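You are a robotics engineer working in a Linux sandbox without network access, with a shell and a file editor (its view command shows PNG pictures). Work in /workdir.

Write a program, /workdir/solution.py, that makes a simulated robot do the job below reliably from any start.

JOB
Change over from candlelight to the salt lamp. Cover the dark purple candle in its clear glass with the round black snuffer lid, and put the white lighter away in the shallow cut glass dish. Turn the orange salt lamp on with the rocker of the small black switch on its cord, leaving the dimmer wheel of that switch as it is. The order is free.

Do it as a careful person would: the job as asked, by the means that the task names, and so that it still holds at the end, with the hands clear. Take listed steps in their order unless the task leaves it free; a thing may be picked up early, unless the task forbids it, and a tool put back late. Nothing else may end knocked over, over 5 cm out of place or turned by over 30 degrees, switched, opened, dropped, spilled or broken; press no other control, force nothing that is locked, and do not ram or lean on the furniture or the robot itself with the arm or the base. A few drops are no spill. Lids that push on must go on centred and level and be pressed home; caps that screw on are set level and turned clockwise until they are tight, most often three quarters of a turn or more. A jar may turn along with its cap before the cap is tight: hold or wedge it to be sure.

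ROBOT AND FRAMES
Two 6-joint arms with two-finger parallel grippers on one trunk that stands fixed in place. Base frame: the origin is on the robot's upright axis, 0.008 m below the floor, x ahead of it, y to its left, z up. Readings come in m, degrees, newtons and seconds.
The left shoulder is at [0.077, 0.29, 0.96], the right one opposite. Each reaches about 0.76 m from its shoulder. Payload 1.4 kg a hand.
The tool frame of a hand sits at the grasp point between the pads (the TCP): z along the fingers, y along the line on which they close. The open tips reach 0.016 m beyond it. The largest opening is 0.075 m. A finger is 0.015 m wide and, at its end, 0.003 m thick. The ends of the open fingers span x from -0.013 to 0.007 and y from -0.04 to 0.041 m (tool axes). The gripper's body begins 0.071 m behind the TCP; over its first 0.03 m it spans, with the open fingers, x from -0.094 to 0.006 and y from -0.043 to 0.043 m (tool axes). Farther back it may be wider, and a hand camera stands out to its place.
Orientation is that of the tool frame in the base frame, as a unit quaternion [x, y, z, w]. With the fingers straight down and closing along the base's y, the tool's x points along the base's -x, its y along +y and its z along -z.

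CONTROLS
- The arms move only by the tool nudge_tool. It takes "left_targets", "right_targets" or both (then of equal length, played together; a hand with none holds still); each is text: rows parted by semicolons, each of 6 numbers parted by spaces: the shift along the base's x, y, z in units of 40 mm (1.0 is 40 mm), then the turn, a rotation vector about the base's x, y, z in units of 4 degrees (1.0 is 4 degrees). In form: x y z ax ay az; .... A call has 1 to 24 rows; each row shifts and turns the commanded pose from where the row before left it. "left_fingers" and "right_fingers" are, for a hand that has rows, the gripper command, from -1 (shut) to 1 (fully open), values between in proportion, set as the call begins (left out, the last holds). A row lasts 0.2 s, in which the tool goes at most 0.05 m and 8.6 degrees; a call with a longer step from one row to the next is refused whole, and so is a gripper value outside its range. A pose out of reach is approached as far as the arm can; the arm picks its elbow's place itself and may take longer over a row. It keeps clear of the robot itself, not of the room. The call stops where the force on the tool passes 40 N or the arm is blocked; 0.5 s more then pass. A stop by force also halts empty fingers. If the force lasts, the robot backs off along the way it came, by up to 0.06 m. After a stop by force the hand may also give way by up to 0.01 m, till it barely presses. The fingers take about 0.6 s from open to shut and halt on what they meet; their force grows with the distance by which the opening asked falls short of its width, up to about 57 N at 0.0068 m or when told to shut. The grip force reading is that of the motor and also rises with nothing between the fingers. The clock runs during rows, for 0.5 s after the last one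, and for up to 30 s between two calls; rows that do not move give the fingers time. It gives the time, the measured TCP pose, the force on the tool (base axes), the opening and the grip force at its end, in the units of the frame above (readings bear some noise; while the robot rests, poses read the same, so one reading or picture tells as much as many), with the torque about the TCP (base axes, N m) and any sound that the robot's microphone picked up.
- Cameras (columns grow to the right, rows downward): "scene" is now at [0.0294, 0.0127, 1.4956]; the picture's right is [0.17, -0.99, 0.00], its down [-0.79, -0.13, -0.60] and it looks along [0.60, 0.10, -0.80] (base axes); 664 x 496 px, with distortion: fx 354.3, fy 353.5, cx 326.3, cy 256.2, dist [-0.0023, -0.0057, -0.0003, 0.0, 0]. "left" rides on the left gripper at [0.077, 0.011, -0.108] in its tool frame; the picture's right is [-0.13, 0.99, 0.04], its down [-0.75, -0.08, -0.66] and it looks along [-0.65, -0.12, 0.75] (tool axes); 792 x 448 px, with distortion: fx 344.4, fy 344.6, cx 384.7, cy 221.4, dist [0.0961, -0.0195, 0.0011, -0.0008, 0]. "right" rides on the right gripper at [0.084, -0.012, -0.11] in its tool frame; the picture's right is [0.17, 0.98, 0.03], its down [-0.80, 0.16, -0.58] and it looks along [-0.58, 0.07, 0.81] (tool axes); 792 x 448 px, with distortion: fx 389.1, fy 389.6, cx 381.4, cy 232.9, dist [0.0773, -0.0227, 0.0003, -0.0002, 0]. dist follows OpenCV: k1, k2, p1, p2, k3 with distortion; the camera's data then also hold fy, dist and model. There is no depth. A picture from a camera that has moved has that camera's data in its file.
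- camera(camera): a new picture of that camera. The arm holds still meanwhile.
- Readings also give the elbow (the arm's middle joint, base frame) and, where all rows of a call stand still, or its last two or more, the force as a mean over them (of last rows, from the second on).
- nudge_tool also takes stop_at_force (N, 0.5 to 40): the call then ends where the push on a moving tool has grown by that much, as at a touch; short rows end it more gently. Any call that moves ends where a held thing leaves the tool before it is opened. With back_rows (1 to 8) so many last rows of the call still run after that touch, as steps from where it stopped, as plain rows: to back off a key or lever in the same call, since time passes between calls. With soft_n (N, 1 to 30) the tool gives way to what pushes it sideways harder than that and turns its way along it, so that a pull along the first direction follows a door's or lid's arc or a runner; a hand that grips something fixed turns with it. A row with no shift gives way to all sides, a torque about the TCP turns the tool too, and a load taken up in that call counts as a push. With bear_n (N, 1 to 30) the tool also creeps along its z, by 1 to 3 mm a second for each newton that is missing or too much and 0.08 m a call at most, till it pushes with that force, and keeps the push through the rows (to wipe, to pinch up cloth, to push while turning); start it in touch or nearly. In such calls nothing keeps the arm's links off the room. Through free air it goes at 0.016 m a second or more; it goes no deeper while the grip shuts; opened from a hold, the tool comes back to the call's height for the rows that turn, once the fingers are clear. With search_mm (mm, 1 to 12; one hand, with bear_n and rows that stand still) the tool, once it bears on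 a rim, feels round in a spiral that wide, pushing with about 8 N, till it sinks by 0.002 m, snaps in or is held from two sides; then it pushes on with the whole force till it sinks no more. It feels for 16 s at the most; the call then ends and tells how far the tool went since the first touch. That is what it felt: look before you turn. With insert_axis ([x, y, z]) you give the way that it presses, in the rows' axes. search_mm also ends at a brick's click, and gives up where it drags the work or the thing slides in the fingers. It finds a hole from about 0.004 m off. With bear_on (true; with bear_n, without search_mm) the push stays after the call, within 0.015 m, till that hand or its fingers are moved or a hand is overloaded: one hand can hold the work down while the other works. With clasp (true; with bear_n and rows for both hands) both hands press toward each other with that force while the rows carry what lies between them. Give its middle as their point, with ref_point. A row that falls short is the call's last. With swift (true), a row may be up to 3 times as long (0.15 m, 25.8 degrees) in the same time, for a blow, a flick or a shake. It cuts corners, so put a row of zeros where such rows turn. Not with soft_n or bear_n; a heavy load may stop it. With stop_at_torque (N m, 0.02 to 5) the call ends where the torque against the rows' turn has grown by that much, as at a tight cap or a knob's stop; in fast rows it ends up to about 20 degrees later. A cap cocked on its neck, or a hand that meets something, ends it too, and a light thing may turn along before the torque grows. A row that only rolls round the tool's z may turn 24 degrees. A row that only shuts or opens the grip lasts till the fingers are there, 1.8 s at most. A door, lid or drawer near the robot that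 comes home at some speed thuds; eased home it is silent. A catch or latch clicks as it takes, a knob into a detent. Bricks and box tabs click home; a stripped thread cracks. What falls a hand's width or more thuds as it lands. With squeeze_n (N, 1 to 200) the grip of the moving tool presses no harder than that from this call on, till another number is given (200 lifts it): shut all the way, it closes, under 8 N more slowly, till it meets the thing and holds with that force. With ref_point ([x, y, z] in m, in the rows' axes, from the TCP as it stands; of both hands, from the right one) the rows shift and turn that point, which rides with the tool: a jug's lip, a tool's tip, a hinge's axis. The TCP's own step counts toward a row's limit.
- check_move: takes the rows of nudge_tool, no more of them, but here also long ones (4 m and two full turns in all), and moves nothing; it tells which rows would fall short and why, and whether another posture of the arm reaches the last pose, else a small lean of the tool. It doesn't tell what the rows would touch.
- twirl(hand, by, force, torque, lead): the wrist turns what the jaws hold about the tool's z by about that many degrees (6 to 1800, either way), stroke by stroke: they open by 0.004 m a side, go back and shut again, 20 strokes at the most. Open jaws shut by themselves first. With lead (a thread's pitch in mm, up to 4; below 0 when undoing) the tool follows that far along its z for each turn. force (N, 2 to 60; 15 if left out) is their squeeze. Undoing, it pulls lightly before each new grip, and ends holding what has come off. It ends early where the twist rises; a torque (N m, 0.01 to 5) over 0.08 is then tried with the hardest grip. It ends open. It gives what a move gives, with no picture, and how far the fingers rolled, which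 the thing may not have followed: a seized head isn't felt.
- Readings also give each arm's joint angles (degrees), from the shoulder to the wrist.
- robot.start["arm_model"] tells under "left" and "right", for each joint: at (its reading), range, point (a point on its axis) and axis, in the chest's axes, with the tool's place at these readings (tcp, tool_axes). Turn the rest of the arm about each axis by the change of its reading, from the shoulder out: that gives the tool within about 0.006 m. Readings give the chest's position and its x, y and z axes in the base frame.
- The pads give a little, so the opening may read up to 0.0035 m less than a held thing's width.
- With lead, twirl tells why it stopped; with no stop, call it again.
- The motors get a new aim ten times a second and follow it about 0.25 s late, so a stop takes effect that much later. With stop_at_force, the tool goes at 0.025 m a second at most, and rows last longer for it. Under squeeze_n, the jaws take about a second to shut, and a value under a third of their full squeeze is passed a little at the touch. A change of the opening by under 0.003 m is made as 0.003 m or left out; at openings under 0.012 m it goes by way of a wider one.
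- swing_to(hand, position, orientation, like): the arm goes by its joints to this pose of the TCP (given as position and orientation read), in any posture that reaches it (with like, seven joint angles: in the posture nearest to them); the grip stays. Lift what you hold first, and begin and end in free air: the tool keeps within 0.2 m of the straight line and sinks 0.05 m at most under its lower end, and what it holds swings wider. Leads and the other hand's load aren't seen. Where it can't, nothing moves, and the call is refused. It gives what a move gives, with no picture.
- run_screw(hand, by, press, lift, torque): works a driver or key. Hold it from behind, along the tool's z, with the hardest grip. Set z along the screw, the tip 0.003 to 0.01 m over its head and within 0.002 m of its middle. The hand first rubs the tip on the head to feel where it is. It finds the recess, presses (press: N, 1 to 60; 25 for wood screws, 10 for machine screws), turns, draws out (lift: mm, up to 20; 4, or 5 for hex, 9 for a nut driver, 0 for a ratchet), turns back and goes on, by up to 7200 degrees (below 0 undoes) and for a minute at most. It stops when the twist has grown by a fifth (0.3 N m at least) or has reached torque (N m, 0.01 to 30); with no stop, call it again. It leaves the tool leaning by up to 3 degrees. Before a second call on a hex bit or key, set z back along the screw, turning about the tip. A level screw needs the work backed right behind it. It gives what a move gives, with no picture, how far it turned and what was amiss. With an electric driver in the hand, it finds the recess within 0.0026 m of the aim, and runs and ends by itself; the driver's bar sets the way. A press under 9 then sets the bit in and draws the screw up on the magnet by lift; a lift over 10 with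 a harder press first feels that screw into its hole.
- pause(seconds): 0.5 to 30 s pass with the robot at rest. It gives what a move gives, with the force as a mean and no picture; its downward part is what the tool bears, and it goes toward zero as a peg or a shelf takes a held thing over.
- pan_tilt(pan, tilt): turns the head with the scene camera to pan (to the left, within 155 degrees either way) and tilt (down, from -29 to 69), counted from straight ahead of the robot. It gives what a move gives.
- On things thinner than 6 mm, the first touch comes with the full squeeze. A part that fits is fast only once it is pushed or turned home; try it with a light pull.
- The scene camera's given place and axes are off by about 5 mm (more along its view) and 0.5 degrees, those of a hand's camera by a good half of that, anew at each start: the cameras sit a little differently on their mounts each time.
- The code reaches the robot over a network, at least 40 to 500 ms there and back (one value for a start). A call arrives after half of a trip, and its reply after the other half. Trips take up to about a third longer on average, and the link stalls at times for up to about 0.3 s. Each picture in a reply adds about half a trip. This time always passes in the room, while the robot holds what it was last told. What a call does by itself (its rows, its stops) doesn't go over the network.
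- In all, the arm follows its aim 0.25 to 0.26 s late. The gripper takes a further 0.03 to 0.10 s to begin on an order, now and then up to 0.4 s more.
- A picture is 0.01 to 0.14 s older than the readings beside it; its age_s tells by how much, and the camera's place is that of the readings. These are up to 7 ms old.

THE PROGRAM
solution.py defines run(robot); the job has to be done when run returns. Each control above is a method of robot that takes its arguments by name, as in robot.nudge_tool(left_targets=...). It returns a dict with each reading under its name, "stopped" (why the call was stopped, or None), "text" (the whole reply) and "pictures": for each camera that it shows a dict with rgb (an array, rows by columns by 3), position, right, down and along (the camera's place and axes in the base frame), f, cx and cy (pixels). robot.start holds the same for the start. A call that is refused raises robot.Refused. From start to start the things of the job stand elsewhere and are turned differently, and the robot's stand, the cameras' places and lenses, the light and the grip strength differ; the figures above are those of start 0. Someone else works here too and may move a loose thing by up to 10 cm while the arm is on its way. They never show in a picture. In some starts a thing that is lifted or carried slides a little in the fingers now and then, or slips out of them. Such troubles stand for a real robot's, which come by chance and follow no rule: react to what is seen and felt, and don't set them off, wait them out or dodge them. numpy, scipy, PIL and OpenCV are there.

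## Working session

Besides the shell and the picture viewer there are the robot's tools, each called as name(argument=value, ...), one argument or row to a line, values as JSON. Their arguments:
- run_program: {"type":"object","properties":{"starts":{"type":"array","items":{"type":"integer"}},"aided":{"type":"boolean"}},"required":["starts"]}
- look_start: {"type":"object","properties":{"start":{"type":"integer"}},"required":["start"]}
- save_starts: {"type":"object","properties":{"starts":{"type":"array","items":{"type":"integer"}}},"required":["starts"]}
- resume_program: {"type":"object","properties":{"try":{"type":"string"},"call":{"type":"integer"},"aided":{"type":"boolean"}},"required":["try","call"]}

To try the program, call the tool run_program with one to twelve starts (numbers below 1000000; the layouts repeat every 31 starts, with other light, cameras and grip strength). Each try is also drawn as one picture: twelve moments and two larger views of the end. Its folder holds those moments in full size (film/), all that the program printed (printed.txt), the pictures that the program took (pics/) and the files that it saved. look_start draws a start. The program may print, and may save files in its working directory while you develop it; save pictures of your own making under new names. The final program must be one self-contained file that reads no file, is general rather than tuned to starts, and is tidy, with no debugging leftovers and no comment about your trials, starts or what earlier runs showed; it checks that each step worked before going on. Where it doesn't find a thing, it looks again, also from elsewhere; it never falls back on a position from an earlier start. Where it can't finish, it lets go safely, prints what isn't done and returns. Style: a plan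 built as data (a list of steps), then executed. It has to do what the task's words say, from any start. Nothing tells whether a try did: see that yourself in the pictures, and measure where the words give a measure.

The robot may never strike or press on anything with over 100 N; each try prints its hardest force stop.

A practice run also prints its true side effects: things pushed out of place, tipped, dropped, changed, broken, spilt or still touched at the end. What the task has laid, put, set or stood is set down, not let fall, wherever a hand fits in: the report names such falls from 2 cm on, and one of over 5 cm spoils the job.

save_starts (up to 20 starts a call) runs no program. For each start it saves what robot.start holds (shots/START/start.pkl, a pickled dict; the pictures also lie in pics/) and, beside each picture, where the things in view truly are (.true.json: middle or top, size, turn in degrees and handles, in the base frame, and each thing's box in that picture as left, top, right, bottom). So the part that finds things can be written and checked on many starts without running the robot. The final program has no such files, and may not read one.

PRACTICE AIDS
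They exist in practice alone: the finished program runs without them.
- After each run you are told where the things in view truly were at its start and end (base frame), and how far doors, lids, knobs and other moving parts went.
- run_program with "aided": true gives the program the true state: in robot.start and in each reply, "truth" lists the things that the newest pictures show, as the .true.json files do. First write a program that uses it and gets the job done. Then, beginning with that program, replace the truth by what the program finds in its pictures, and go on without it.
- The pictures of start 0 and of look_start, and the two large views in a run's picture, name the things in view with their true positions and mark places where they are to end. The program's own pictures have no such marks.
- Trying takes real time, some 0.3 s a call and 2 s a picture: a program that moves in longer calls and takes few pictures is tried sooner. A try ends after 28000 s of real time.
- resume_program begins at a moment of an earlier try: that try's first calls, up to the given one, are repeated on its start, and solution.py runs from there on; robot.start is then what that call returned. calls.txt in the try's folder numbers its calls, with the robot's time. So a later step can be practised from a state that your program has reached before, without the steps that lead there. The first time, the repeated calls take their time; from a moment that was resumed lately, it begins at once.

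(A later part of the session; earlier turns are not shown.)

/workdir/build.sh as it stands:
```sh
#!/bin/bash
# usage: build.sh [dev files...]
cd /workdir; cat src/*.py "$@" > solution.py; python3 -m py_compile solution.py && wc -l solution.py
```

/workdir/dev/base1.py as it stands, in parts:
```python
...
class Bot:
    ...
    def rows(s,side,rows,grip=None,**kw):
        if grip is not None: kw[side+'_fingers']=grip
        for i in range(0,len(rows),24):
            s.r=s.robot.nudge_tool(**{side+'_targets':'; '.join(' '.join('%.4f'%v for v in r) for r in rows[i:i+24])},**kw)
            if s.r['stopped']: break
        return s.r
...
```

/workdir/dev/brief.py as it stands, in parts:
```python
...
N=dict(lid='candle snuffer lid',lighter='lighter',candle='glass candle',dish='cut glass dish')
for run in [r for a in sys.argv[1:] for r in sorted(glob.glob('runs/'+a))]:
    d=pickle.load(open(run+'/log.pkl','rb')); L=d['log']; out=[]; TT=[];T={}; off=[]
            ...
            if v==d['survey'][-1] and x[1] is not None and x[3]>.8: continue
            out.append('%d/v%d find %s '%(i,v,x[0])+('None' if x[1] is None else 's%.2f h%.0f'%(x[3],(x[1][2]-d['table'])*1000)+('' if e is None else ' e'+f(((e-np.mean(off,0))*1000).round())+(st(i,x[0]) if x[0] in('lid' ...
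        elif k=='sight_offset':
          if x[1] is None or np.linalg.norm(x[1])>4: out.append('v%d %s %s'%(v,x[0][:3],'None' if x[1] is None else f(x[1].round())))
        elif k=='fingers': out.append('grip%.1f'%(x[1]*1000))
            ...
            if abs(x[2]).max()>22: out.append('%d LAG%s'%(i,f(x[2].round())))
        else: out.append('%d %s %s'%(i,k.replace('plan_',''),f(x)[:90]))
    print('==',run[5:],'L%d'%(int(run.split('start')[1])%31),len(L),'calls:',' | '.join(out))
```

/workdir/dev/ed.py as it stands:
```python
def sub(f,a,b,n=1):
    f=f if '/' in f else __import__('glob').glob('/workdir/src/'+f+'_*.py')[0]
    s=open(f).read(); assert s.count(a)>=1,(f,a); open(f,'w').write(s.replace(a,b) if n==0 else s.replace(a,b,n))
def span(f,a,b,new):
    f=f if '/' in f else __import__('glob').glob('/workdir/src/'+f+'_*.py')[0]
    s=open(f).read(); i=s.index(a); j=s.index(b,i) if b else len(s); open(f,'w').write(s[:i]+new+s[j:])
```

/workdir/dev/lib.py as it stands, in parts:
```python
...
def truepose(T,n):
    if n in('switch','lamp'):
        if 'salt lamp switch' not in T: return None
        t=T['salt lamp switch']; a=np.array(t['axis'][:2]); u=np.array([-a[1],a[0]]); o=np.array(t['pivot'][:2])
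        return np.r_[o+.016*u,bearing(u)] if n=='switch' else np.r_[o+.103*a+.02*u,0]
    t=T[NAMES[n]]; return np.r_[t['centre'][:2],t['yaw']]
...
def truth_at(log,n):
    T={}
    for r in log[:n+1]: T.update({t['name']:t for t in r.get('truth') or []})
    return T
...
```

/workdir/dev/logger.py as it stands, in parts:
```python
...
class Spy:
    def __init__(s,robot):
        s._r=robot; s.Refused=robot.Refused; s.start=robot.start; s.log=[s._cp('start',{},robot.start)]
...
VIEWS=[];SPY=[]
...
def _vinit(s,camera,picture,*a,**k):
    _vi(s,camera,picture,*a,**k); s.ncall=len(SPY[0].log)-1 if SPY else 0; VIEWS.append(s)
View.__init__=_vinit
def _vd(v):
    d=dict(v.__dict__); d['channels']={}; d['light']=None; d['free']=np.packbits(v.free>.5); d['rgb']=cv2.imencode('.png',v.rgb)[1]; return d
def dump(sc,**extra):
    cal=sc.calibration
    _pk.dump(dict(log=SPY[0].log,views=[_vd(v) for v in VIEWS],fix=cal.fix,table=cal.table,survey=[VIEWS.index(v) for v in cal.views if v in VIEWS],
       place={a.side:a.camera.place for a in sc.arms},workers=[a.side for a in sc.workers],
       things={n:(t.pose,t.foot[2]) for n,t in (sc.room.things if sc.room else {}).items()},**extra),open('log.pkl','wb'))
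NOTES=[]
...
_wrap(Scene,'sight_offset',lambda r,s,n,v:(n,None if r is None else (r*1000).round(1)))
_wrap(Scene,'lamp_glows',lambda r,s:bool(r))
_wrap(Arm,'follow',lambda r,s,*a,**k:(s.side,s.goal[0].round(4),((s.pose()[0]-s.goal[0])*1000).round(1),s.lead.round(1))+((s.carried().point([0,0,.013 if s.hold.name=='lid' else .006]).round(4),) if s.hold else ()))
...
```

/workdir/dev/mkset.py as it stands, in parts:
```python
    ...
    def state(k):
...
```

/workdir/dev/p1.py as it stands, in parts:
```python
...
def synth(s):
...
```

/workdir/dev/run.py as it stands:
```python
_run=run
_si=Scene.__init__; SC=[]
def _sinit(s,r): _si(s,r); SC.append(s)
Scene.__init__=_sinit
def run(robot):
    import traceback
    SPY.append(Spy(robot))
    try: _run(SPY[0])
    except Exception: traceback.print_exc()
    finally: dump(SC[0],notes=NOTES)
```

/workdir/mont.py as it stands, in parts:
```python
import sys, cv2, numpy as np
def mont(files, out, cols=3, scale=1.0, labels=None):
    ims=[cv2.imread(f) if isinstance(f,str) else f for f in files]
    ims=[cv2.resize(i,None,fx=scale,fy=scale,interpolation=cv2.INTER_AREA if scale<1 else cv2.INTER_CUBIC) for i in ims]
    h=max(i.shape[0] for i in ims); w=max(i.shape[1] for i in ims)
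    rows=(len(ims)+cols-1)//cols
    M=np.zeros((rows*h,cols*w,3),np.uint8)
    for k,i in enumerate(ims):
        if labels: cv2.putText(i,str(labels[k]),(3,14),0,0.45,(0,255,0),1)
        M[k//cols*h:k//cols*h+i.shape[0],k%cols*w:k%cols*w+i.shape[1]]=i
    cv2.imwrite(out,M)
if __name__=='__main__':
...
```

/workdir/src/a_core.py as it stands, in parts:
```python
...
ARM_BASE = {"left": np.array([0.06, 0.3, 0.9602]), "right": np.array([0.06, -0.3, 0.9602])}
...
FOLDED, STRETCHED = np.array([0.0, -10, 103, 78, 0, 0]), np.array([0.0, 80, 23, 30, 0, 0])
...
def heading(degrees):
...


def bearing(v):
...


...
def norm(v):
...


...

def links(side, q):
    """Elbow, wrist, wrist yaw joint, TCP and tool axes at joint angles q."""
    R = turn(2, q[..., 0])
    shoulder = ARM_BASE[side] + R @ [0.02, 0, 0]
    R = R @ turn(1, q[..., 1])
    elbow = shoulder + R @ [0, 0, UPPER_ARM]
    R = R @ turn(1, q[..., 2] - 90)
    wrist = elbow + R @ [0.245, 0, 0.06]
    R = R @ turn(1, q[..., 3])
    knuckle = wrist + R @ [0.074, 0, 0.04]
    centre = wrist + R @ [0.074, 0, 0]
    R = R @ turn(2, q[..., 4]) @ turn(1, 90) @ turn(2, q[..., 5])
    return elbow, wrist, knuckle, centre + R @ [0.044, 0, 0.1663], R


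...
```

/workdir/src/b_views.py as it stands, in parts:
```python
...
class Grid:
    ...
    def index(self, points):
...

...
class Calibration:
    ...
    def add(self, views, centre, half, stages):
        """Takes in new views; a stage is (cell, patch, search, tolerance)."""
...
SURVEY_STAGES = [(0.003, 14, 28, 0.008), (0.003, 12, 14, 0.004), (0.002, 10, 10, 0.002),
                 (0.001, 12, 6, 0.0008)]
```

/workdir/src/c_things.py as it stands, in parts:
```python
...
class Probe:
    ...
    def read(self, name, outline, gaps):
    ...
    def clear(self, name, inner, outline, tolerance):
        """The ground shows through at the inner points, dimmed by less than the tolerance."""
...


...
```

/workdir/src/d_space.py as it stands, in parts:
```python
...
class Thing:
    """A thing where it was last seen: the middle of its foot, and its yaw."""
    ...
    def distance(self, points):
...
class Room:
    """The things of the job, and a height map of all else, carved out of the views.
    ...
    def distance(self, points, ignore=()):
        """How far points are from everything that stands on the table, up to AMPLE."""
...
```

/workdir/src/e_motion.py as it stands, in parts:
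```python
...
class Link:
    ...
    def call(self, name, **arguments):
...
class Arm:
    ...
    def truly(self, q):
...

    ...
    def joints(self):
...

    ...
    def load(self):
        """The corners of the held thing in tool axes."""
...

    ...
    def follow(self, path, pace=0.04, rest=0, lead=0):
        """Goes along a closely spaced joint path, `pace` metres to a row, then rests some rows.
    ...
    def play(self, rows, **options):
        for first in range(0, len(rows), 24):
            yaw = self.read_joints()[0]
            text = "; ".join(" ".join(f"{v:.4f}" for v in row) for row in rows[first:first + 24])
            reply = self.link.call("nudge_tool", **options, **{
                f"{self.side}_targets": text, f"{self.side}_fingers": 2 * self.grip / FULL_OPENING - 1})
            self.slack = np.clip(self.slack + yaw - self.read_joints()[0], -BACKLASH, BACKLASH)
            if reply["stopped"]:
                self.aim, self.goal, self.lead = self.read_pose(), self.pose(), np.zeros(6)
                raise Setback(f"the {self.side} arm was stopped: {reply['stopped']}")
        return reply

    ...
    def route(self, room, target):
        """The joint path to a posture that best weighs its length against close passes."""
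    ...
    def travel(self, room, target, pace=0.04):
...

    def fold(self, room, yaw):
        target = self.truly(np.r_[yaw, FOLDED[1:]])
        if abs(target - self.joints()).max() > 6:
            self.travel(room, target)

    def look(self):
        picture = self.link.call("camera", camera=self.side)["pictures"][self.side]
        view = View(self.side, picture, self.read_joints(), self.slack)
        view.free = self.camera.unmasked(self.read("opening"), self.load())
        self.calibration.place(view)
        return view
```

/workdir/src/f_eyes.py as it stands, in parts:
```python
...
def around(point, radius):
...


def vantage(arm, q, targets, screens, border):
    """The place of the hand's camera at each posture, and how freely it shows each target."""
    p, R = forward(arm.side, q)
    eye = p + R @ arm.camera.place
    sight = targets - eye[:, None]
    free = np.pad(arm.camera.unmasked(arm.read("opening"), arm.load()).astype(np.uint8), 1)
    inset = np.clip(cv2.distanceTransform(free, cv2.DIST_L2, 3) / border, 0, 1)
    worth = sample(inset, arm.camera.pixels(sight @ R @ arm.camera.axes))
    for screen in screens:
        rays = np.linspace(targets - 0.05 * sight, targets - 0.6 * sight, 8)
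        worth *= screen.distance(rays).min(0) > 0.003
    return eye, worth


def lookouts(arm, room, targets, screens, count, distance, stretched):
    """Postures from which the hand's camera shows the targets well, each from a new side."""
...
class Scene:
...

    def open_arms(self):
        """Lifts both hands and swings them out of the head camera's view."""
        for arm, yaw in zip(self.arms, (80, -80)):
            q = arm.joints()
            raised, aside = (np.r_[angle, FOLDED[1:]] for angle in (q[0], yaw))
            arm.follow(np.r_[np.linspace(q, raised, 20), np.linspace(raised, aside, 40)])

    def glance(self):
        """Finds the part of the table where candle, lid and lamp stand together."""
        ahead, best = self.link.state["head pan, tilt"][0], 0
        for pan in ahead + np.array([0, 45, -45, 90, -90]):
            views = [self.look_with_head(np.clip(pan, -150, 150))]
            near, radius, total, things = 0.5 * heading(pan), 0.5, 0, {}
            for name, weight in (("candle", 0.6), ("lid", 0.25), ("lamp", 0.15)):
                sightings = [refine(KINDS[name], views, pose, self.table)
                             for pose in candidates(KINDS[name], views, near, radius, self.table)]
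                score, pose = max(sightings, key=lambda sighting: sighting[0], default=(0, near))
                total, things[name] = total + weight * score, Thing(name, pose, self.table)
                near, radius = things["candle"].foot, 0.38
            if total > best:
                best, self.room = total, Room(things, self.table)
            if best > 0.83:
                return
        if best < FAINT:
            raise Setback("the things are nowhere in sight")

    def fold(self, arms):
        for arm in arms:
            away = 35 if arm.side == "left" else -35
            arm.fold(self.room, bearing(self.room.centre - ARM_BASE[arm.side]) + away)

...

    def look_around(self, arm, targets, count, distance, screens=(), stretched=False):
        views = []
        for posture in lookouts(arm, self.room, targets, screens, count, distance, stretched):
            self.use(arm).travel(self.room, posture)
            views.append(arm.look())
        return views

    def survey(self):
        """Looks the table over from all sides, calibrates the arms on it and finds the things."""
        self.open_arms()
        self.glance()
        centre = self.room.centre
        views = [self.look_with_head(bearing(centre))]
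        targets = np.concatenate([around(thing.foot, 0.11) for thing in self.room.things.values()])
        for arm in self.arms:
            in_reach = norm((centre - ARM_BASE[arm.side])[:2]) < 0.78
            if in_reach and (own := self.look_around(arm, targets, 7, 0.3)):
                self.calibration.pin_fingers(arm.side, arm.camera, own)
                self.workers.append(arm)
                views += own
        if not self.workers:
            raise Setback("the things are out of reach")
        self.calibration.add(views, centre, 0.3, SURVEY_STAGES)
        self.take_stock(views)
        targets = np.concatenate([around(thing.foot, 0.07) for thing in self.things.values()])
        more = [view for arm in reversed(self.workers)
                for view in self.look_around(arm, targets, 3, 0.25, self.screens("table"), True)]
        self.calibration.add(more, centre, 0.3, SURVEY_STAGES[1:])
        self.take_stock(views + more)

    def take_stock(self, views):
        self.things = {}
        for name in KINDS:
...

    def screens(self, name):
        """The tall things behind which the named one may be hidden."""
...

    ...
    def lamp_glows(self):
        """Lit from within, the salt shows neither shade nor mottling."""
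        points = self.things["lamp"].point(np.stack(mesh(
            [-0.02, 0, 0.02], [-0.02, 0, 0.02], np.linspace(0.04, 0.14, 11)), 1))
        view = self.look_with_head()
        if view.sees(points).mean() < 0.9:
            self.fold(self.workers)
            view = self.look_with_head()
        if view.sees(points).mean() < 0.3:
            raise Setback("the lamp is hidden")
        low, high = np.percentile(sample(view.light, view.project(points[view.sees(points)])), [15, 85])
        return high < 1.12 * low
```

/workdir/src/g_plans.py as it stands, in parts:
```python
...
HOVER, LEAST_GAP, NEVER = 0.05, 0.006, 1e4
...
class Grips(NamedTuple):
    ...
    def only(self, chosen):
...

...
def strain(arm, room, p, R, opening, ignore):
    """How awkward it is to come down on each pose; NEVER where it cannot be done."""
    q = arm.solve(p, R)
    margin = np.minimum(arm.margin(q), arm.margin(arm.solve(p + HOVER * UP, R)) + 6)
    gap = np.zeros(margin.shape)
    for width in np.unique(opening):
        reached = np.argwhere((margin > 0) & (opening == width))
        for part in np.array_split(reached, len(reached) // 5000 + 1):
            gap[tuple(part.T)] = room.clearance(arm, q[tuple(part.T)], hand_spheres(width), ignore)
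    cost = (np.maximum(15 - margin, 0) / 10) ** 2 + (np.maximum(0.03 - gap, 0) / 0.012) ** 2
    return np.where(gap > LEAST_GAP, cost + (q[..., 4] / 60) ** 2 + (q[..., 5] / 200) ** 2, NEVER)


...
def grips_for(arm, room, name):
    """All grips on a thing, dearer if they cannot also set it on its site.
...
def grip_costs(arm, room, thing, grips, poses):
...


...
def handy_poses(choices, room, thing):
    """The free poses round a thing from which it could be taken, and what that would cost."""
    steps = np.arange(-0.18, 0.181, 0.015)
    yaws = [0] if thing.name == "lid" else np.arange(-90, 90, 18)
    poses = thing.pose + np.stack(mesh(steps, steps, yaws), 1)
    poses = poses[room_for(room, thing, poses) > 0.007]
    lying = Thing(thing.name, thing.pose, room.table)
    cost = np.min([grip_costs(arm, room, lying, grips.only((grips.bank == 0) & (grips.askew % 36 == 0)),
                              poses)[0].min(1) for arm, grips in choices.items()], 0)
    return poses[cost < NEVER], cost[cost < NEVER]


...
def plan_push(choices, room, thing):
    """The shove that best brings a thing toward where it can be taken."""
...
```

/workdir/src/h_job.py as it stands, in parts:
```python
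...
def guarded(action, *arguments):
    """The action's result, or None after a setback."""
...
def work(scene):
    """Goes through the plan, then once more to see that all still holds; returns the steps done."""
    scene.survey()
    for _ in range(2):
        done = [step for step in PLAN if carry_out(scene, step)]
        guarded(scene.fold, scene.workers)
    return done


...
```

View /workdir/tmp.png

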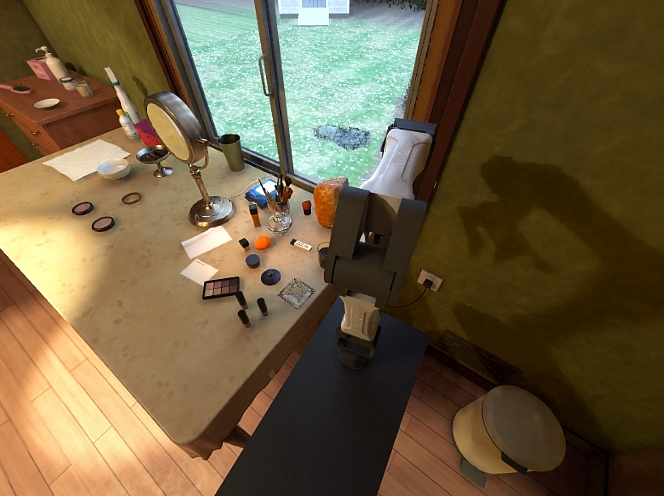

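```bash
cd /workdir && cat > dev/t44.py <<'EOF'
exec(open('dev/p1.py').read().split("if __name__")[0])
ims=[]
for run,e,T in pickle.load(open('dev/glances.pkl','rb')):
    if int(run.split('start')[1])%31 in(7,27,29,19): ims.append(cv2.resize(cv2.imdecode(e['rgb'],1)[...,::-1],None,fx=.45,fy=.45,interpolation=cv2.INTER_AREA))
cv2.imwrite('tmp.png',np.hstack(ims))
for s in(1,10,19,20,7,27,29,0,18,5):
    sc=synth(s); st=sc.link.state; sw=sc.room.things['switch']; a=heading(sw.yaw-90); u=heading(sw.yaw)
    print(s,'pan',st['head pan, tilt'][0],'centre',round(bearing(sc.room.centre)),'things',[round(bearing(t.foot-st['pictures']['scene']['position'])) for t in sc.room.things.values()],'bases in table frame (a,u)',[np.round([(b-sw.foot)@a,(b-sw.foot)@u],2) for b in ARM_BASE.values()],'u',round(sw.yaw))
EOF
python3 dev/t44.py
```

```text
1 pan -52.4 centre -44 things [-45, -41, -30, -27, -39, -51] bases in table frame (a,u) [array([-0.31,  0.97]), array([-0.37,  0.37])] u 96
10 pan -51.8 centre -52 things [-55, -43, -32, -40, -52, -63] bases in table frame (a,u) [array([-0.28,  0.94]), array([-0.26,  0.34])] u 88
19 pan -36.2 centre -39 things [-43, -41, -27, -24, -29, -49] bases in table frame (a,u) [array([-0.32,  0.94]), array([-0.39,  0.34])] u 97
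20 pan -60.0 centre -60 things [-61, -60, -41, -49, -52, -67] bases in table frame (a,u) [array([-0.31,  1.  ]), array([-0.25,  0.41])] u 84
7 pan 33.0 centre 46 things [39, 41, 52, 59, 49, 33] bases in table frame (a,u) [array([-0.12,  0.59]), array([-0.72,  0.62])] u -178
27 pan 37.8 centre 45 things [40, 41, 49, 58, 44, 33] bases in table frame (a,u) [array([-0.09,  0.59]), array([-0.69,  0.65])] u -174
29 pan 47.0 centre 44 things [38, 39, 43, 56, 43, 31] bases in table frame (a,u) [array([-0.09,  0.6 ]), array([-0.68,  0.66])] u -174
0 pan 9.6 centre 1 things [-5, 0, 10, 13, -2, -11] bases in table frame (a,u) [array([-0.11,  0.82]), array([-0.58,  0.43])] u 140
18 pan -19.4 centre -10 things [-13, -11, 2, 3, -6, -19] bases in table frame (a,u) [array([-0.1 ,  0.88]), array([-0.51,  0.44])] u 133
5 pan -2.2 centre 6 things [-1, 7, 19, 18, 8, -7] bases in table frame (a,u) [array([-0.25,  0.74]), array([-0.65,  0.29])] u 131
```

View /workdir/tmp.png

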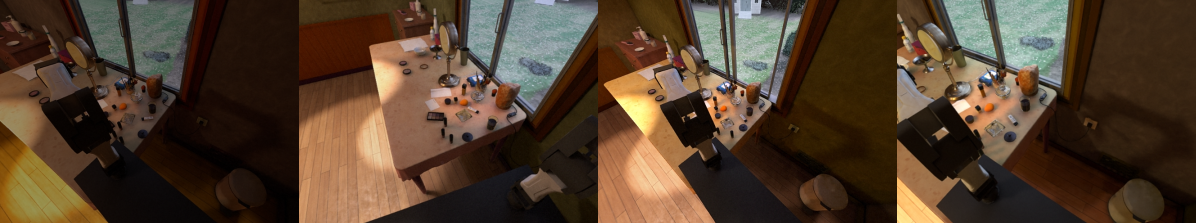

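```bash
cd /workdir && python3 - <<'EOF'
exec(open('/workdir/dev/ed.py').read())
span('e','    def fold(self, room, yaw):','    def look(self):','''    def aside(self, work):
        """The folded posture that hides nothing from the head when it looks toward a bearing."""
        outward = 1 if self.side == "left" else -1
        return np.r_[outward * np.clip(50 + 1.3 * outward * work, 30, 128), FOLDED[1:]]

    def fold(self, room):
        target = self.truly(self.aside(bearing(room.centre)))
        if abs(target - self.joints()).max() > 6:
            self.travel(room, target)

''')
span('f','    def fold(self, arms):','    def look_around(','''    def stand_back(self, but=None):
        for arm in self.workers:
            if arm is not but:
                arm.fold(self.room)

    def use(self, arm):
        self.stand_back(but=arm)
        self.active = arm
        return arm

''')
sub('f','self.fold(self.workers)','self.stand_back()')
sub('h','guarded(scene.fold, scene.workers)','guarded(scene.stand_back)')
span('f','    def open_arms(self):','    def glance(','''    def open_arms(self, ahead):
        """Lifts both hands and swings them out of the head camera's view."""
        for arm in self.arms:
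            q = arm.joints()
            raised = np.r_[q[0], FOLDED[1:]]
            arm.follow(np.r_[np.linspace(q, raised, 20), np.linspace(raised, arm.aside(ahead), 40)])

''')
sub('f','def glance(self):','def glance(self, ahead):')
sub('f','ahead, best = self.link.state["head pan, tilt"][0], 0','best = 0')
sub('f','''        self.open_arms()
        self.glance()''','''        ahead = self.link.state["head pan, tilt"][0]
        self.open_arms(ahead)
        self.glance(ahead)''')
span('g','    cost = np.min([grip_costs(','    return poses[cost < NEVER]','''    cost = np.full(len(poses), NEVER)
    for arm, grips in choices.items():
        plain = grips.only((grips.bank == 0) & (grips.askew % 36 == 0))
        for part in portions(np.arange(len(poses)), 200):
            cost[part] = np.minimum(cost[part], grip_costs(arm, room, lying, plain, poses[part])[0].min(1))
''')
sub('g','np.array_split(reached, len(reached) // 5000 + 1)','portions(reached, 3000)')
sub('a','def links(side, q):','''def portions(items, size):
    return [items[first:first + size] for first in range(0, len(items), size)]


def links(side, q):''')
sub('e','''        for first in range(0, len(rows), 24):''','''        for part in portions(rows, 24):''')
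sub('e','for row in rows[first:first + 24])','for row in part)')
sub('/workdir/dev/logger.py','VIEWS.append(s)\n','''VIEWS.append(s)
    for v in VIEWS[:-20]:
        if SC and len(SC[0].things)>4 and v not in SC[0].calibration.views and v.light is not None and len(VIEWS)>24+VIEWS.index(v): v.channels={}; v.light=None; v.free=v.free>.5
    for v in VIEWS[:-1]: v.channels.clear()
''')
sub('/workdir/dev/run.py','finally: dump(SC[0],notes=NOTES)',"finally: dump(SC[0],notes=NOTES,rss=__import__('resource').getrusage(0).ru_maxrss//1024,cpu=_tm.process_time())")
s=open('/workdir/dev/brief.py').read()
s=s.replace("sorted(glob.glob('runs/'+a))]","sorted(glob.glob('runs/'+a)) if glob.glob(r+'/log.pkl')]").replace("'calls:'","'calls %sMB:'%d.get('rss')").replace("lamp_glows","lamp")
s=s.replace("        else: out.append('%d %s %s'%(i,k.replace('plan_','')","        elif k=='lamp_glows': out.append('lit' if x else 'dark')\n        else: out.append('%d %s %s'%(i,k.replace('plan_','')")
open('/workdir/dev/brief.py','w').write(s)
EOF
cat > dev/t45.py <<'EOF'
exec(open('dev/lib.py').read())
import tracemalloc,resource
sc=load('runs/031_start138'); V=sc.calibration.views; sc.V=None; sc.d['views']=None
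tracemalloc.start()
def m(l,t=[time.process_time()]): a,b=tracemalloc.get_traced_memory(); print(l,a>>20,b>>20,resource.getrusage(0).ru_maxrss>>10,round(time.process_time()-t[0],1)); tracemalloc.reset_peak(); t[0]=time.process_time()
sc.room=Room({n:Thing(n,truepose(sc.T,n),.76) for n in('lamp','candle','lid')},.76); m('room')
cal=sc.calibration; cal.__init__(.76); cal.add(V[:15],sc.room.centre,.3,SURVEY_STAGES); m('cal'); cal.add(V[15:],sc.room.centre,.3,SURVEY_STAGES[1:]); m('cal2 %d'%len(cal.matches))
sc.take_stock(V); m('stock'); room=sc.room
lookouts(sc.workers[0],room,np.concatenate([around(t.foot,.07) for t in sc.things.values()]),sc.screens('table'),3,.25,True); m('lookouts')
ch={a:grips_for(a,room,'lighter') for a in sc.workers}; plan_push(ch,room,sc.things['lighter']); m('push')
sc.workers[0].route(room,FOLDED); m('route')
EOF
python3 dev/t45.py
```

```text
room 12 154 404 0.2
cal 15 91 404 13.6
cal2 13867 17 185 437 10.8
stock 187 342 635 10.2
lookouts 187 635 899 0.9
push 189 245 899 8.7
route 189 213 899 0.1
```

```bash
cd /workdir && python3 - <<'EOF'
exec(open('/workdir/dev/ed.py').read())
sub('f','''        rays = np.linspace(targets - 0.05 * sight, targets - 0.6 * sight, 8)
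        worth *= screen.distance(rays).min(0) > 0.003
''','''        for share in np.linspace(0.05, 0.6, 8):
            worth *= screen.distance(targets - share * sight) > 0.003
''')
sub('f','''        self.take_stock(views + more)
''','''        self.take_stock(views + more)
        for view in views + more:
            view.channels.clear()
''')
sub('/workdir/dev/logger.py','    for v in VIEWS[:-1]: v.channels.clear()\n','    for v in VIEWS[22:-4]: v.channels.clear()\n')
EOF
python3 dev/t45.py | tail -4
rm -rf runs/00*/pics runs/01*/pics runs/02*/pics; ./build.sh dev/logger.py dev/run.py
```

```text
stock 187 342 633 10.2
lookouts 187 266 633 0.7
push 189 245 633 8.7
route 189 213 633 0.1
1971 solution.py
```

run_program(
  starts=[140,129,132,144,150],
  aided=true,
)

```text
start 140: the program ran to its end; ended at 388 s after 193 calls; force stops 0; side effects: lipstick tipped; lipstick was pushed out of place; picture: runs/032_start140/film.png
truly, at the start (base frame, m): candle snuffer lid middle [0.591, 0.127, 0.778], turned -157.0 degrees; glass candle middle [0.636, -0.093, 0.803], turned -86.0 degrees; lighter middle [0.691, 0.037, 0.77], turned 70.0 degrees; cut glass dish middle [0.537, 0.006, 0.776], turned -145.0 degrees; lipstick cap middle [0.475, 0.192, 0.814], turned -162.0 degrees; lipstick middle [0.475, 0.192, 0.798], turned -162.0 degrees; lipstick cap middle [0.522, 0.125, 0.814], turned -149.0 degrees; lipstick cap middle [0.525, 0.168, 0.814], turned -138.0 degrees; lipstick middle [0.522, 0.125, 0.798], turned -149.0 degrees; lipstick middle [0.525, 0.168, 0.798], turned -138.0 degrees; palette lid middle [0.588, 0.246, 0.775], turned to -0.0 degrees (shut 0.0, open 135.0); eyeshadow palette middle [0.588, 0.246, 0.769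], turned -114.0 degrees; eyeshadow pot lid middle [0.672, 0.241, 0.785], turned -135.0 degrees; eyeshadow pot middle [0.672, 0.241, 0.775], turned -135.0 degrees
truly, at the end (base frame, m): candle snuffer lid middle [0.635, -0.093, 0.854], turned -175.0 degrees; glass candle middle [0.636, -0.093, 0.803], turned -86.0 degrees; lighter middle [0.531, -0.006, 0.788], turned 78.0 degrees; cut glass dish middle [0.533, 0.005, 0.776], turned -150.0 degrees; salt lamp switch middle [0.732, -0.205, 0.779], turned to 12.0 degrees (shut -12.0, open 12.0); lipstick cap middle [0.475, 0.192, 0.814], turned -162.0 degrees; lipstick middle [0.475, 0.192, 0.798], turned -162.0 degrees
truly, parts that move: palette lid turns from 0 (shut) to 135 (open) degrees: -0 at the start, -0 to -0 on the way, -0 at the end; lighter button slides from 0 (shut) to 4 (open) mm: -0 at the start, -0 to -0 on the way, -0 at the end; dimmer dial turns from -120 (shut) to 120 (open) degrees: 120 at the start, 120 to 120 on the way, 120 at the end; salt lamp switch turns from -12 (shut) to 12 (open) degrees: -12 at the start, -12 to 12 on the way, 12 at the end
Setback: the fingers do not hold the lid

start 129: the program ran to its end; ended at 253 s after 150 calls; force stops 0; side effects: none; picture: runs/032_start129/film.png
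truly, at the start (base frame, m): candle snuffer lid middle [0.644, 0.209, 0.768], turned 8.0 degrees; glass candle middle [0.584, 0.067, 0.793], turned 143.0 degrees; lighter middle [0.747, 0.093, 0.76], turned -43.0 degrees; cut glass dish middle [0.543, 0.159, 0.766], turned -142.0 degrees; salt lamp switch middle [0.748, -0.098, 0.769], turned to -12.0 degrees (shut -12.0, open 12.0); lipstick cap middle [0.411, 0.272, 0.804], turned -174.0 degrees; lipstick middle [0.411, 0.272, 0.788], turned -174.0 degrees; lipstick cap middle [0.487, 0.287, 0.804], turned -112.0 degrees; lipstick middle [0.487, 0.287, 0.788], turned -112.0 degrees; lipstick cap middle [0.534, 0.331, 0.804], turned -108.0 degrees; lipstick middle [0.534, 0.331, 0.788], turned -108.0 degrees; palette lid middle [0.614, 0.332, 0.765], turned to -0.0 degrees (shut 0.0, open 135.0); eyeshadow palette middle [0.614, 0.332, 0.759], turned -60.0 degrees; eyeshadow pot lid middle [0.687, 0.354, 0.775], turned 173.0 degrees; eyeshadow pot middle [0.687, 0.354, 0.765], turned 173.0 degrees; dimmer dial middle [0.728, -0.075, 0.773], turned to 120.0 degrees (shut -120.0, open 120.0)
truly, at the end (base frame, m): candle snuffer lid middle [0.586, 0.065, 0.844], turned -29.0 degrees; glass candle middle [0.584, 0.067, 0.793], turned 143.0 degrees; lighter middle [0.536, 0.163, 0.778], turned -8.0 degrees; cut glass dish middle [0.547, 0.16, 0.766], turned -141.0 degrees; lipstick cap middle [0.411, 0.272, 0.804], turned -174.0 degrees; lipstick middle [0.411, 0.272, 0.788], turned -174.0 degrees; lipstick cap middle [0.487, 0.287, 0.804], turned -112.0 degrees; lipstick middle [0.487, 0.287, 0.788], turned -112.0 degrees; lipstick cap middle [0.534, 0.331, 0.804], turned -108.0 degrees
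truly, parts that move: salt lamp switch turns from -12 (shut) to 12 (open) degrees: -12 at the start, -12 to 12 on the way, 12 at the end; palette lid turns from 0 (shut) to 135 (open) degrees: -0 at the start, -0 to -0 on the way, -0 at the end; dimmer dial turns from -120 (shut) to 120 (open) degrees: 120 at the start, 120 to 120 on the way, 120 at the end; lighter button slides from 0 (shut) to 4 (open) mm: -0 at the start, -0 to -0 on the way, -0 at the end

start 132: the program ran to its end; ended at 291 s after 153 calls; force stops 0; side effects: none; picture: runs/032_start132/film.png
truly, at the start (base frame, m): candle snuffer lid middle [0.606, 0.139, 0.774], turned 157.0 degrees; glass candle middle [0.64, -0.057, 0.799], turned 127.0 degrees; lighter middle [0.654, 0.02, 0.766], turned -34.0 degrees; cut glass dish middle [0.55, 0.067, 0.772], turned -120.0 degrees; salt lamp switch middle [0.775, -0.156, 0.775], turned to -12.0 degrees (shut -12.0, open 12.0); lipstick cap middle [0.438, 0.191, 0.81], turned -139.0 degrees; lipstick cap middle [0.453, 0.133, 0.81], turned -106.0 degrees; lipstick middle [0.438, 0.191, 0.794], turned -139.0 degrees; lipstick middle [0.453, 0.133, 0.794], turned -106.0 degrees; lipstick cap middle [0.529, 0.17, 0.81], turned -150.0 degrees; lipstick middle [0.529, 0.17, 0.794], turned -150.0 degrees; palette lid middle [0.547, 0.264, 0.771], turned to -0.0 degrees (shut 0.0, open 135.0); eyeshadow palette middle [0.547, 0.264, 0.765], turned -46.0 degrees; eyeshadow pot lid middle [0.66, 0.207, 0.781], turned -79.0 degrees; eyeshadow pot middle [0.66, 0.207, 0.771], turned -79.0 degrees
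truly, at the end (base frame, m): candle snuffer lid middle [0.64, -0.06, 0.85], turned 98.0 degrees; glass candle middle [0.64, -0.057, 0.799], turned 127.0 degrees; lighter middle [0.537, 0.064, 0.784], turned 16.0 degrees; cut glass dish middle [0.548, 0.067, 0.772], turned -120.0 degrees; salt lamp switch middle [0.775, -0.154, 0.775], turned to 12.0 degrees (shut -12.0, open 12.0); lipstick cap middle [0.438, 0.191, 0.81], turned -139.0 degrees; lipstick middle [0.438, 0.191, 0.794], turned -139.0 degrees
truly, parts that move: salt lamp switch turns from -12 (shut) to 12 (open) degrees: -12 at the start, -12 to 12 on the way, 12 at the end; palette lid turns from 0 (shut) to 135 (open) degrees: -0 at the start, -0 to -0 on the way, -0 at the end; lighter button slides from 0 (shut) to 4 (open) mm: -0 at the start, -0 to -0 on the way, -0 at the end; dimmer dial turns from -120 (shut) to 120 (open) degrees: 120 at the start, 120 to 120 on the way, 120 at the end

start 144: the program ran to its end; ended at 184 s after 126 calls; force stops 0; side effects: none; picture: runs/032_start144/film.png
truly, at the start (base frame, m): candle snuffer lid middle [0.407, -0.425, 0.78], turned 83.0 degrees; glass candle middle [0.28, -0.561, 0.805], turned -32.0 degrees; lighter middle [0.395, -0.584, 0.773], turned 1.0 degrees; cut glass dish middle [0.296, -0.409, 0.778], turned 82.0 degrees; salt lamp switch middle [0.266, -0.745, 0.781], turned to -12.0 degrees (shut -12.0, open 12.0); dimmer dial middle [0.269, -0.715, 0.785], turned to 120.0 degrees (shut -120.0, open 120.0); lipstick cap middle [0.365, -0.262, 0.816], turned 177.0 degrees; cord switch middle [0.267, -0.73, 0.774], turned 84.0 degrees; lipstick middle [0.365, -0.262, 0.8], turned 177.0 degrees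; lipstick cap middle [0.344, -0.315, 0.816], turned -153.0 degrees; salt lamp middle [0.365, -0.757, 0.864], turned 84.0 degrees; lipstick cap middle [0.41, -0.303, 0.816], turned -152.0 degrees; lipstick middle [0.344, -0.315, 0.8], turned -153.0 degrees; lighter button middle [0.432, -0.589, 0.773], slid to -0.0 (shut 0.0, open 0.004); lipstick middle [0.41, -0.303, 0.8], turned -152.0 degrees; salt lamp lead middle [0.294, -0.786, 0.772]
truly, at the end (base frame, m): candle snuffer lid middle [0.28, -0.561, 0.856], turned 54.0 degrees; glass candle middle [0.28, -0.561, 0.805], turned -32.0 degrees; lighter middle [0.291, -0.398, 0.791], turned -57.0 degrees; cut glass dish middle [0.296, -0.409, 0.778], turned 82.0 degrees; salt lamp switch middle [0.266, -0.745, 0.781], turned to 12.0 degrees (shut -12.0, open 12.0)
truly, parts that move: salt lamp switch turns from -12 (shut) to 12 (open) degrees: -12 at the start, -12 to 12 on the way, 12 at the end; dimmer dial turns from -120 (shut) to 120 (open) degrees: 120 at the start, 120 to 120 on the way, 120 at the end; lighter button slides from 0 (shut) to 4 (open) mm: -0 at the start, -0 to -0 on the way, -0 at the end; sliding window slides from 0 (shut) to 400 (open) mm: 0 at the start, 0 to 0 on the way, 0 at the end; palette lid turns from 0 (shut) to 135 (open) degrees: -0 at the start, -0 to -0 on the way, -0 at the end

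start 150: the program ran to its end; ended at 1324 s after 675 calls; force stops 0; side effects: none; picture: runs/032_start150/film.png
truly, at the start (base frame, m): candle snuffer lid middle [0.518, -0.004, 0.766], turned 90.0 degrees; glass candle middle [0.626, -0.125, 0.791], turned -72.0 degrees; lighter middle [0.733, -0.041, 0.759], turned -61.0 degrees; cut glass dish middle [0.63, 0.044, 0.764], turned -138.0 degrees; salt lamp switch middle [0.749, -0.251, 0.767], turned to -12.0 degrees (shut -12.0, open 12.0); lipstick cap middle [0.44, 0.066, 0.802], turned -87.0 degrees; lipstick cap middle [0.448, 0.124, 0.802], turned -112.0 degrees; lipstick middle [0.44, 0.066, 0.786], turned -87.0 degrees; lipstick middle [0.448, 0.124, 0.786], turned -112.0 degrees; lipstick cap middle [0.596, 0.144, 0.802], turned -81.0 degrees; lipstick middle [0.596, 0.144, 0.786], turned -81.0 degrees; palette lid middle [0.584, 0.242, 0.764], turned to -0.0 degrees (shut 0.0, open 135.0); eyeshadow palette middle [0.584, 0.242, 0.757], turned -93.0 degrees
truly, at the end (base frame, m): candle snuffer lid middle [0.627, -0.124, 0.842], turned 72.0 degrees; glass candle middle [0.626, -0.125, 0.791], turned -72.0 degrees; lighter middle [0.751, -0.055, 0.759], turned -66.0 degrees; cut glass dish middle [0.641, 0.05, 0.764], turned -135.0 degrees; salt lamp switch middle [0.75, -0.251, 0.767], turned to -11.9 degrees (shut -12.0, open 12.0); lipstick cap middle [0.448, 0.124, 0.802], turned -112.0 degrees
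truly, parts that move: salt lamp switch turns from -12 (shut) to 12 (open) degrees: -12 at the start, -12 to -10.8 on the way, -11.9 at the end; palette lid turns from 0 (shut) to 135 (open) degrees: -0 at the start, -0 to -0 on the way, -0 at the end; dimmer dial turns from -120 (shut) to 120 (open) degrees: 120 at the start, 120 to 120 on the way, 120 at the end; lighter button slides from 0 (shut) to 4 (open) mm: -0 at the start, -0 to -0 on the way, -0 at the end
Setback: the lighter is no longer where it was
Setback: the lighter is no longer where it was
Setback: the lighter is no longer where it was
Setback: the lighter is out of reach
Setback: the lighter is out of reach
Setback: the lighter is out of reach
Not done: put the lighter in the dish
Not done: turn the lamp on
```

```bash
cd /workdir && python3 dev/brief.py '032_*'
```

```text
== 032_start129 L5 151 calls 613MB: 52 taking l c10 t49 | grip22.0 | 66 setting l c0.1 t39 | v25 dis [3 4 3] | 84/v30 find lighter s0.91 h18 e[1 -1]{d11 z12 t10} | dark | 87 press r c3.1 t50 | lit | 110 taking l c3.9 t27 | grip15.7 | 122 setting l c7.7 t32 | 143/v47 find lid s0.88 h76 e[2 -0]{d3 z51 t0} | lit
== 032_start132 L8 154 calls 617MB: 51 taking l c2.6 t40 | grip21.6 | 64 setting l c0.2 t30 | 84/v30 find lighter s0.85 h18 e[1 -1]{d11 z12 t10} | dark | 87 press r c5.5 t50 | lit | 115 taking l c9.8 t50 | grip15.7 | 127 setting l c4.7 t50 | 146/v47 find lid s0.66 h76 e[0 -1]{d3 z51 t0} | lit
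== 032_start140 L16 194 calls 617MB: 51 taking r c9.8 t53 | grip21.6 | 68 setting r c0.3 t44 | 94/v30 find lighter s0.91 h18 e[4 1]{d11 z12 t10} | dark | 99 press r c2.4 t38 | lit | 122 taking r c9 t50 | 145 SETBACK the fingers do not hold the lid | 155/v46 find lid s0.86 h0 e[2 1]{d225 z-25 t0} | 155 taking r c8.6 t48 | grip15.8 | 168 setting r c3.3 t47 | 187/v54 find lid s0.87 h76 e[3 1]{d1 z51 t0} | lit
== 032_start144 L20 127 calls 447MB: 24 taking r c3 t18 | grip21.6 | 37 setting r c0 t8 | 57/v18 find lighter s0.91 h18 e[-1 2]{d12 z13 t10} | dark | 62 press r c2.4 t32 | lit | 82 taking r c3.6 t18 | grip16.0 | 94 setting r c3.4 t19 | 119/v36 find lid s0.84 h76 e[-0 0]{d0 z51 t0} | lit
== 032_start150 L26 676 calls 626MB: 52 taking NONE | 52 push r c20.8 t54 | 52 making_way NONE | v23 lig [-2 -2 -3] | v24 dis None | v24 lig [-2 -2 -3] | 65/v27 find dish s0.92 h0 e[-4 -2] | 83/v31 find lighter s0.75 h0 e[-1 -4]{d138 z-5 t0} | 83 taking NONE | 83 push r c21.5 t40 | 83 making_way NONE | 104/v37 find lighter s0.70 h0 e[-5 0]{d139 z-5 t0} | 104 taking NONE | 104 push r c20.6 t43 | 104 making_way NONE | 125/v43 find lighter s0.67 h0 e[-4 -3]{d139 z-5 t0} | 125 taking NONE | 125 push r c22.4 t43 | 125 making_way NONE | 146/v49 find lighter s0.69 h0 e[-4 -2]{d140 z-5 t0} | 146 taking NONE | 146 push l c23.2 t46 | 146 making_way NONE | v50 lig None | v51 lig None | 159/v54 find lighter s0.68 h0 e[-3 5]{d140 z-5 t0} | 159 SETBACK the lighter is no longer where it was | v55 lig [-2 -4 -1] | 160 taking NONE | 160 push r c21.7 t46 | 160 making_way NONE | v56 lig None | v57 lig None | 172/v60 find lighter s0.73 h0 e[-3 -1]{d140 z-5 t0} | 172 SETBACK the lighter is no longer where it was | 173 taking NONE | 173 push l c23 t46 | 173 making_way NONE | v62 lig [4 4 -3] | v63 lig [4 4 -3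] | 196/v67 find lighter s0.70 h0 e[-4 7]{d146 z-5 t0} | 196 taking NONE | 196 push l c23.5 t46 | 196 making_way NONE | v68 lig [4 2 -1] | v69 lig [4 2 -1] | 217/v73 find lighter s0.72 h0 e[-3 8]{d148 z-5 t0} | 217 taking NONE | 217 push l c23.6 t46 | 217 making_way NONE | 238/v79 find lighter s0.87 h0 e[-1 4]{d148 z-5 t0} | dark | 241 press r c2.9 t50 | v83 swi [-2 -2 -3] | v84 lig None | 254/v87 find lighter s0.86 h0 e[-5 -0]{d148 z-5 t0} | 254 SETBACK the lighter is no longer where it was | dark | 258 press r c3 t50 | v91 swi [-2 -2 -4] | v92 lig [3 -3 -6] | dark | 283 press r c3 t50 | v97 lig [2 -3 -5] | dark | 303 press r c2.9 t50 | v101 lig [3 -3 -5] | dark | 323 taking r c4 t32 | v106 lig [-2 2 -4] | grip15.5 | 335 setting r c3.1 t31 | 354/v112 find lid s0.81 h76 e[-1 -0]{d1 z51 t0} | 356 taking NONE | 356 push r c23.3 t54 | 356 making_way NONE | v114 lig [-1 -4 -0] | v115 lig [-1 -4 -0] | 377/v119 find lighter s0.63 h0 e[-7 6]{d155 z-5 t0} | 377 taking NONE | 377 push l c23 t58 | 377 making_way NONE | v121 lid None | 387/v124 find lid None | 395/v128 find lid s0.63 h76 e[1 1]{d1 z51 t0} | 403/v131 find lid s0.64 h76 e[1 1]{d1 z51 t0} | v132 lid None | 422/v135 find lid None | 431/v139 find lid s0.70 h76 e[0 1]{d1 z51 t0} | 439/v142 find lid s0.70 h76 e[2 1]{d1 z51 t0} | 446/v145 find lighter None | 454/v149 find lighter s0.75 h0 e[-4 4]{d155 z-5 t0} | 462/v152 find lighter s0.78 h0 e[-3 1]{d155 z-5 t0} | 462 taking NONE | 462 push r c27.1 t40 | 462 making_way NONE | 486/v158 find lighter s0.66 h0 e[-5 5]{d154 z-5 t0} | 486 taking NONE | 486 push NONE | 486 making_way NONE | 486 SETBACK the lighter is out of reach | 494/v162 find lighter s0.65 h0 e[-7 1]{d154 z-5 t0} | 494 taking NONE | 494 push r c25.7 t40 | 494 making_way NONE | v163 lig [5 -2 1] | v164 lig [5 -2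 1] | 515/v168 find lighter s0.64 h0 e[-3 -6]{d154 z-5 t0} | 515 taking NONE | 515 push NONE | 515 making_way NONE | 515 SETBACK the lighter is out of reach | v169 lig [0 6 -0] | 523/v172 find lighter s0.84 h0 e[-5 0]{d154 z-5 t0} | 523 taking NONE | 523 push r c27 t40 | 523 making_way NONE | v174 dis [3 3 2] | 544/v178 find lighter s0.78 h0 e[-7 1]{d152 z-5 t0} | 544 taking NONE | 544 push r c26.9 t40 | 544 making_way NONE | v179 lig [6 -3 1] | v180 dis [4 5 3] | v180 lig [6 -3 1] | 565/v184 find lighter s0.85 h0 e[-5 -3]{d152 z-5 t0} | 565 taking NONE | 565 push NONE | 565 making_way NONE | 565 SETBACK the lighter is out of reach | v185 dis [3 1 2] | 573/v188 find lighter s0.68 h0 e[-3 -2]{d152 z-5 t0} | v189 lid [-3 1 -3] | v189 dis [3 3 3] | v190 lid [-3 1 -3] | v190 dis [3 2 2] | dark | 578 press r c2.9 t50 | v193 swi [-2 -0 -3] | v194 lid [-3 1 -3] | v194 dis [3 4 2] | v194 lig [-0 -2 -5] | v195 lid [-3 1 -3] | v195 dis [3 3 2] | dark | 599 press r c3 t50 | v198 lid [-3 1 -3] | v198 dis [3 3 2] | v198 lig [0 -2 -4] | 610 LAG[-9 2 -22] | v199 lid [-3 1 -3] | v199 dis [3 3 2] | dark | 624 press r c3 t50 | v202 swi [-2 -1 -3] | v203 lid [-3 1 -3] | v203 dis [3 3 3] | v203 lig [0 -2 -5] | 636 LAG[-9 2 -24] | v204 lid [-3 1 -3] | v204 dis [3 2 2] | dark | 648 press r c2.9 t50 | v206 swi [-2 -1 -3] | v207 lid [-3 1 -3] | v207 dis [3 3 2] | v207 lig [0 -2 -5] | 659 LAG[-9 0 -26] | v208 lid [-3 1 -3] | v208 dis [3 3 3] | dark | v210 lid [-3 1 -3] | v210 dis [3 3 2]
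```

```bash
cd /workdir && python3 - <<'EOF'
s=open('/workdir/dev/brief.py').read()
s=s.replace("np.linalg.norm(x[1])>4","np.linalg.norm(x[1])>5").replace("' | '.join(out))","'|'.join(out)[:900])").replace("'%d/v%d find %s '%(i,v,x[0])","'v%d %s '%(v,x[0][:3])")
open('/workdir/dev/brief.py','w').write(s)
EOF
cat > dev/t46.py <<'EOF'
exec(open('dev/lib.py').read())
for run in [r for a in sys.argv[1:] for r in sorted(glob.glob('runs/'+a)) if glob.glob(r+'/log.pkl')]:
    d=pickle.load(open(run+'/log.pkl','rb')); L=d['log']
    if len(d['survey'])<5: continue
    n1=d['views'][d['survey'][-1]]['ncall']; T=truth_at(L,n1); tz=T['glass candle']['centre'][2]-.038
    F={x[3][0]:x[3][1] for x in d['notes'] if x[2]=='find' and x[0]<=n1 and x[3][1] is not None}
    out='%s dz%.1f '%(run[5:],1000*(d['table']-tz))+' '.join('%s%s'%(n[:3],(1000*(F[n][:2]-truepose(T,n)[:2])).round().astype(int)) for n in('lid','candle','lighter','switch') if truepose(T,n) is not None)
    for s in d['workers']: out+=' %s%s'%(s[0],d['fix'][s][:6].round(1))
    print(out)
EOF
python3 dev/t46.py '03[0-2]_*'; python3 dev/t16.py 032_start150:lighter:23,29,30,31,35,36,37 032_start150:switch:83,91,96,100,193,202
```

```text
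030_start15 dz-0.5 lid[-1  1] can[-2  2] lig[-1  2] swi[-2  2] l[ 1.1 -0.2 -0.   2.8  1.2 -0.9] r[ 0.5 -0.4 -0.1  3.3 -1.4 -0.8]
030_start18 dz-1.1 lid[-1  0] can[-1  1] lig[-1  0] swi[0 0] l[-0.   0.1  0.1  1.9 -0.5 -3.4] r[ 0.1  0.3  0.3 -1.4 -0.  -0.1]
030_start24 dz-3.6 lid[-4 -2] can[-4 -1] lig[-5 -1] swi[-5 -1] l[-0.1  0.2 -0.2  2.7  0.2  0. ] r[ 0.8  0.6 -0.3  2.7  1.7 -2.8]
031_start126 dz-1.8 lid[-1  0] can[-1 -1] lig[-3  0] swi[-3  0] l[ 0.1 -0.2 -0.   1.4 -1.3 -0.8] r[-0.1 -0.9  0.4 -2.   1.5 -1.9]
031_start130 dz-2.1 lid[-2  0] can[-2 -1] lig[-3  0] swi[-4  0] l[-0.1 -0.4 -0.1  1.3  0.4 -1.8] r[-0.6 -0.3  0.4  1.   1.8 -1.6]
031_start136 dz-2.5 lid[-2 -1] can[-2 -1] lig[-4 -2] swi[-4 -2] l[ 0.9  0.2 -0.5  4.1 -2.3 -1.9] r[ 0.7 -0.2 -0.8 -0.3 -4.3  5.3]
031_start138 dz-2.0 lid[-1 -1] can[-1 -1] lig[-1  0] swi[-1 -1] l[ 0.2 -0.4  0.1  2.  -1.  -1.5] r[ 0.9  0.2 -0.4 -2.2 -1.5 -1.4]
032_start129 dz-3.9 lid[-4 -1] can[-2 -1] lig[-5 -1] swi[-4 -2] l[ 0.2  0.  -0.1  0.9 -1.7  2. ] r[-0.3  0.1 -0.2 -1.9  0.7  0.8]
032_start132 dz-1.6 lid[-4  0] can[-3 -1] lig[-4  0] swi[-6  0] l[ 0.  -0.8 -0.4 -0.3 -0.4  0.5] r[-0.3 -0.8 -0.2 -1.3 -0.2 -0.3]
032_start140 dz-3.3 lid[-3 -1] can[-2  0] lig[-3  0] swi[-5  0] l[-0.1  0.   0.1  0.4 -0.2 -4.8] r[-0.1 -0.2  0.  -0.   0.5 -4.6]
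032_start144 dz0.2 lid[-1  1] can[0 0] lig[0 0] swi[0 0] r[-0.1 -0.   0.5 -0.3  1.   1.4]
032_start150 dz-2.7 lid[-4  0] can[-3  1] lig[-8  4] swi[-6  2] l[-0.7 -0.3 -0.9  2.7  1.5 -0.7] r[-0.1  0.5 -0.2 -1.4  1.4 -2.5]
```

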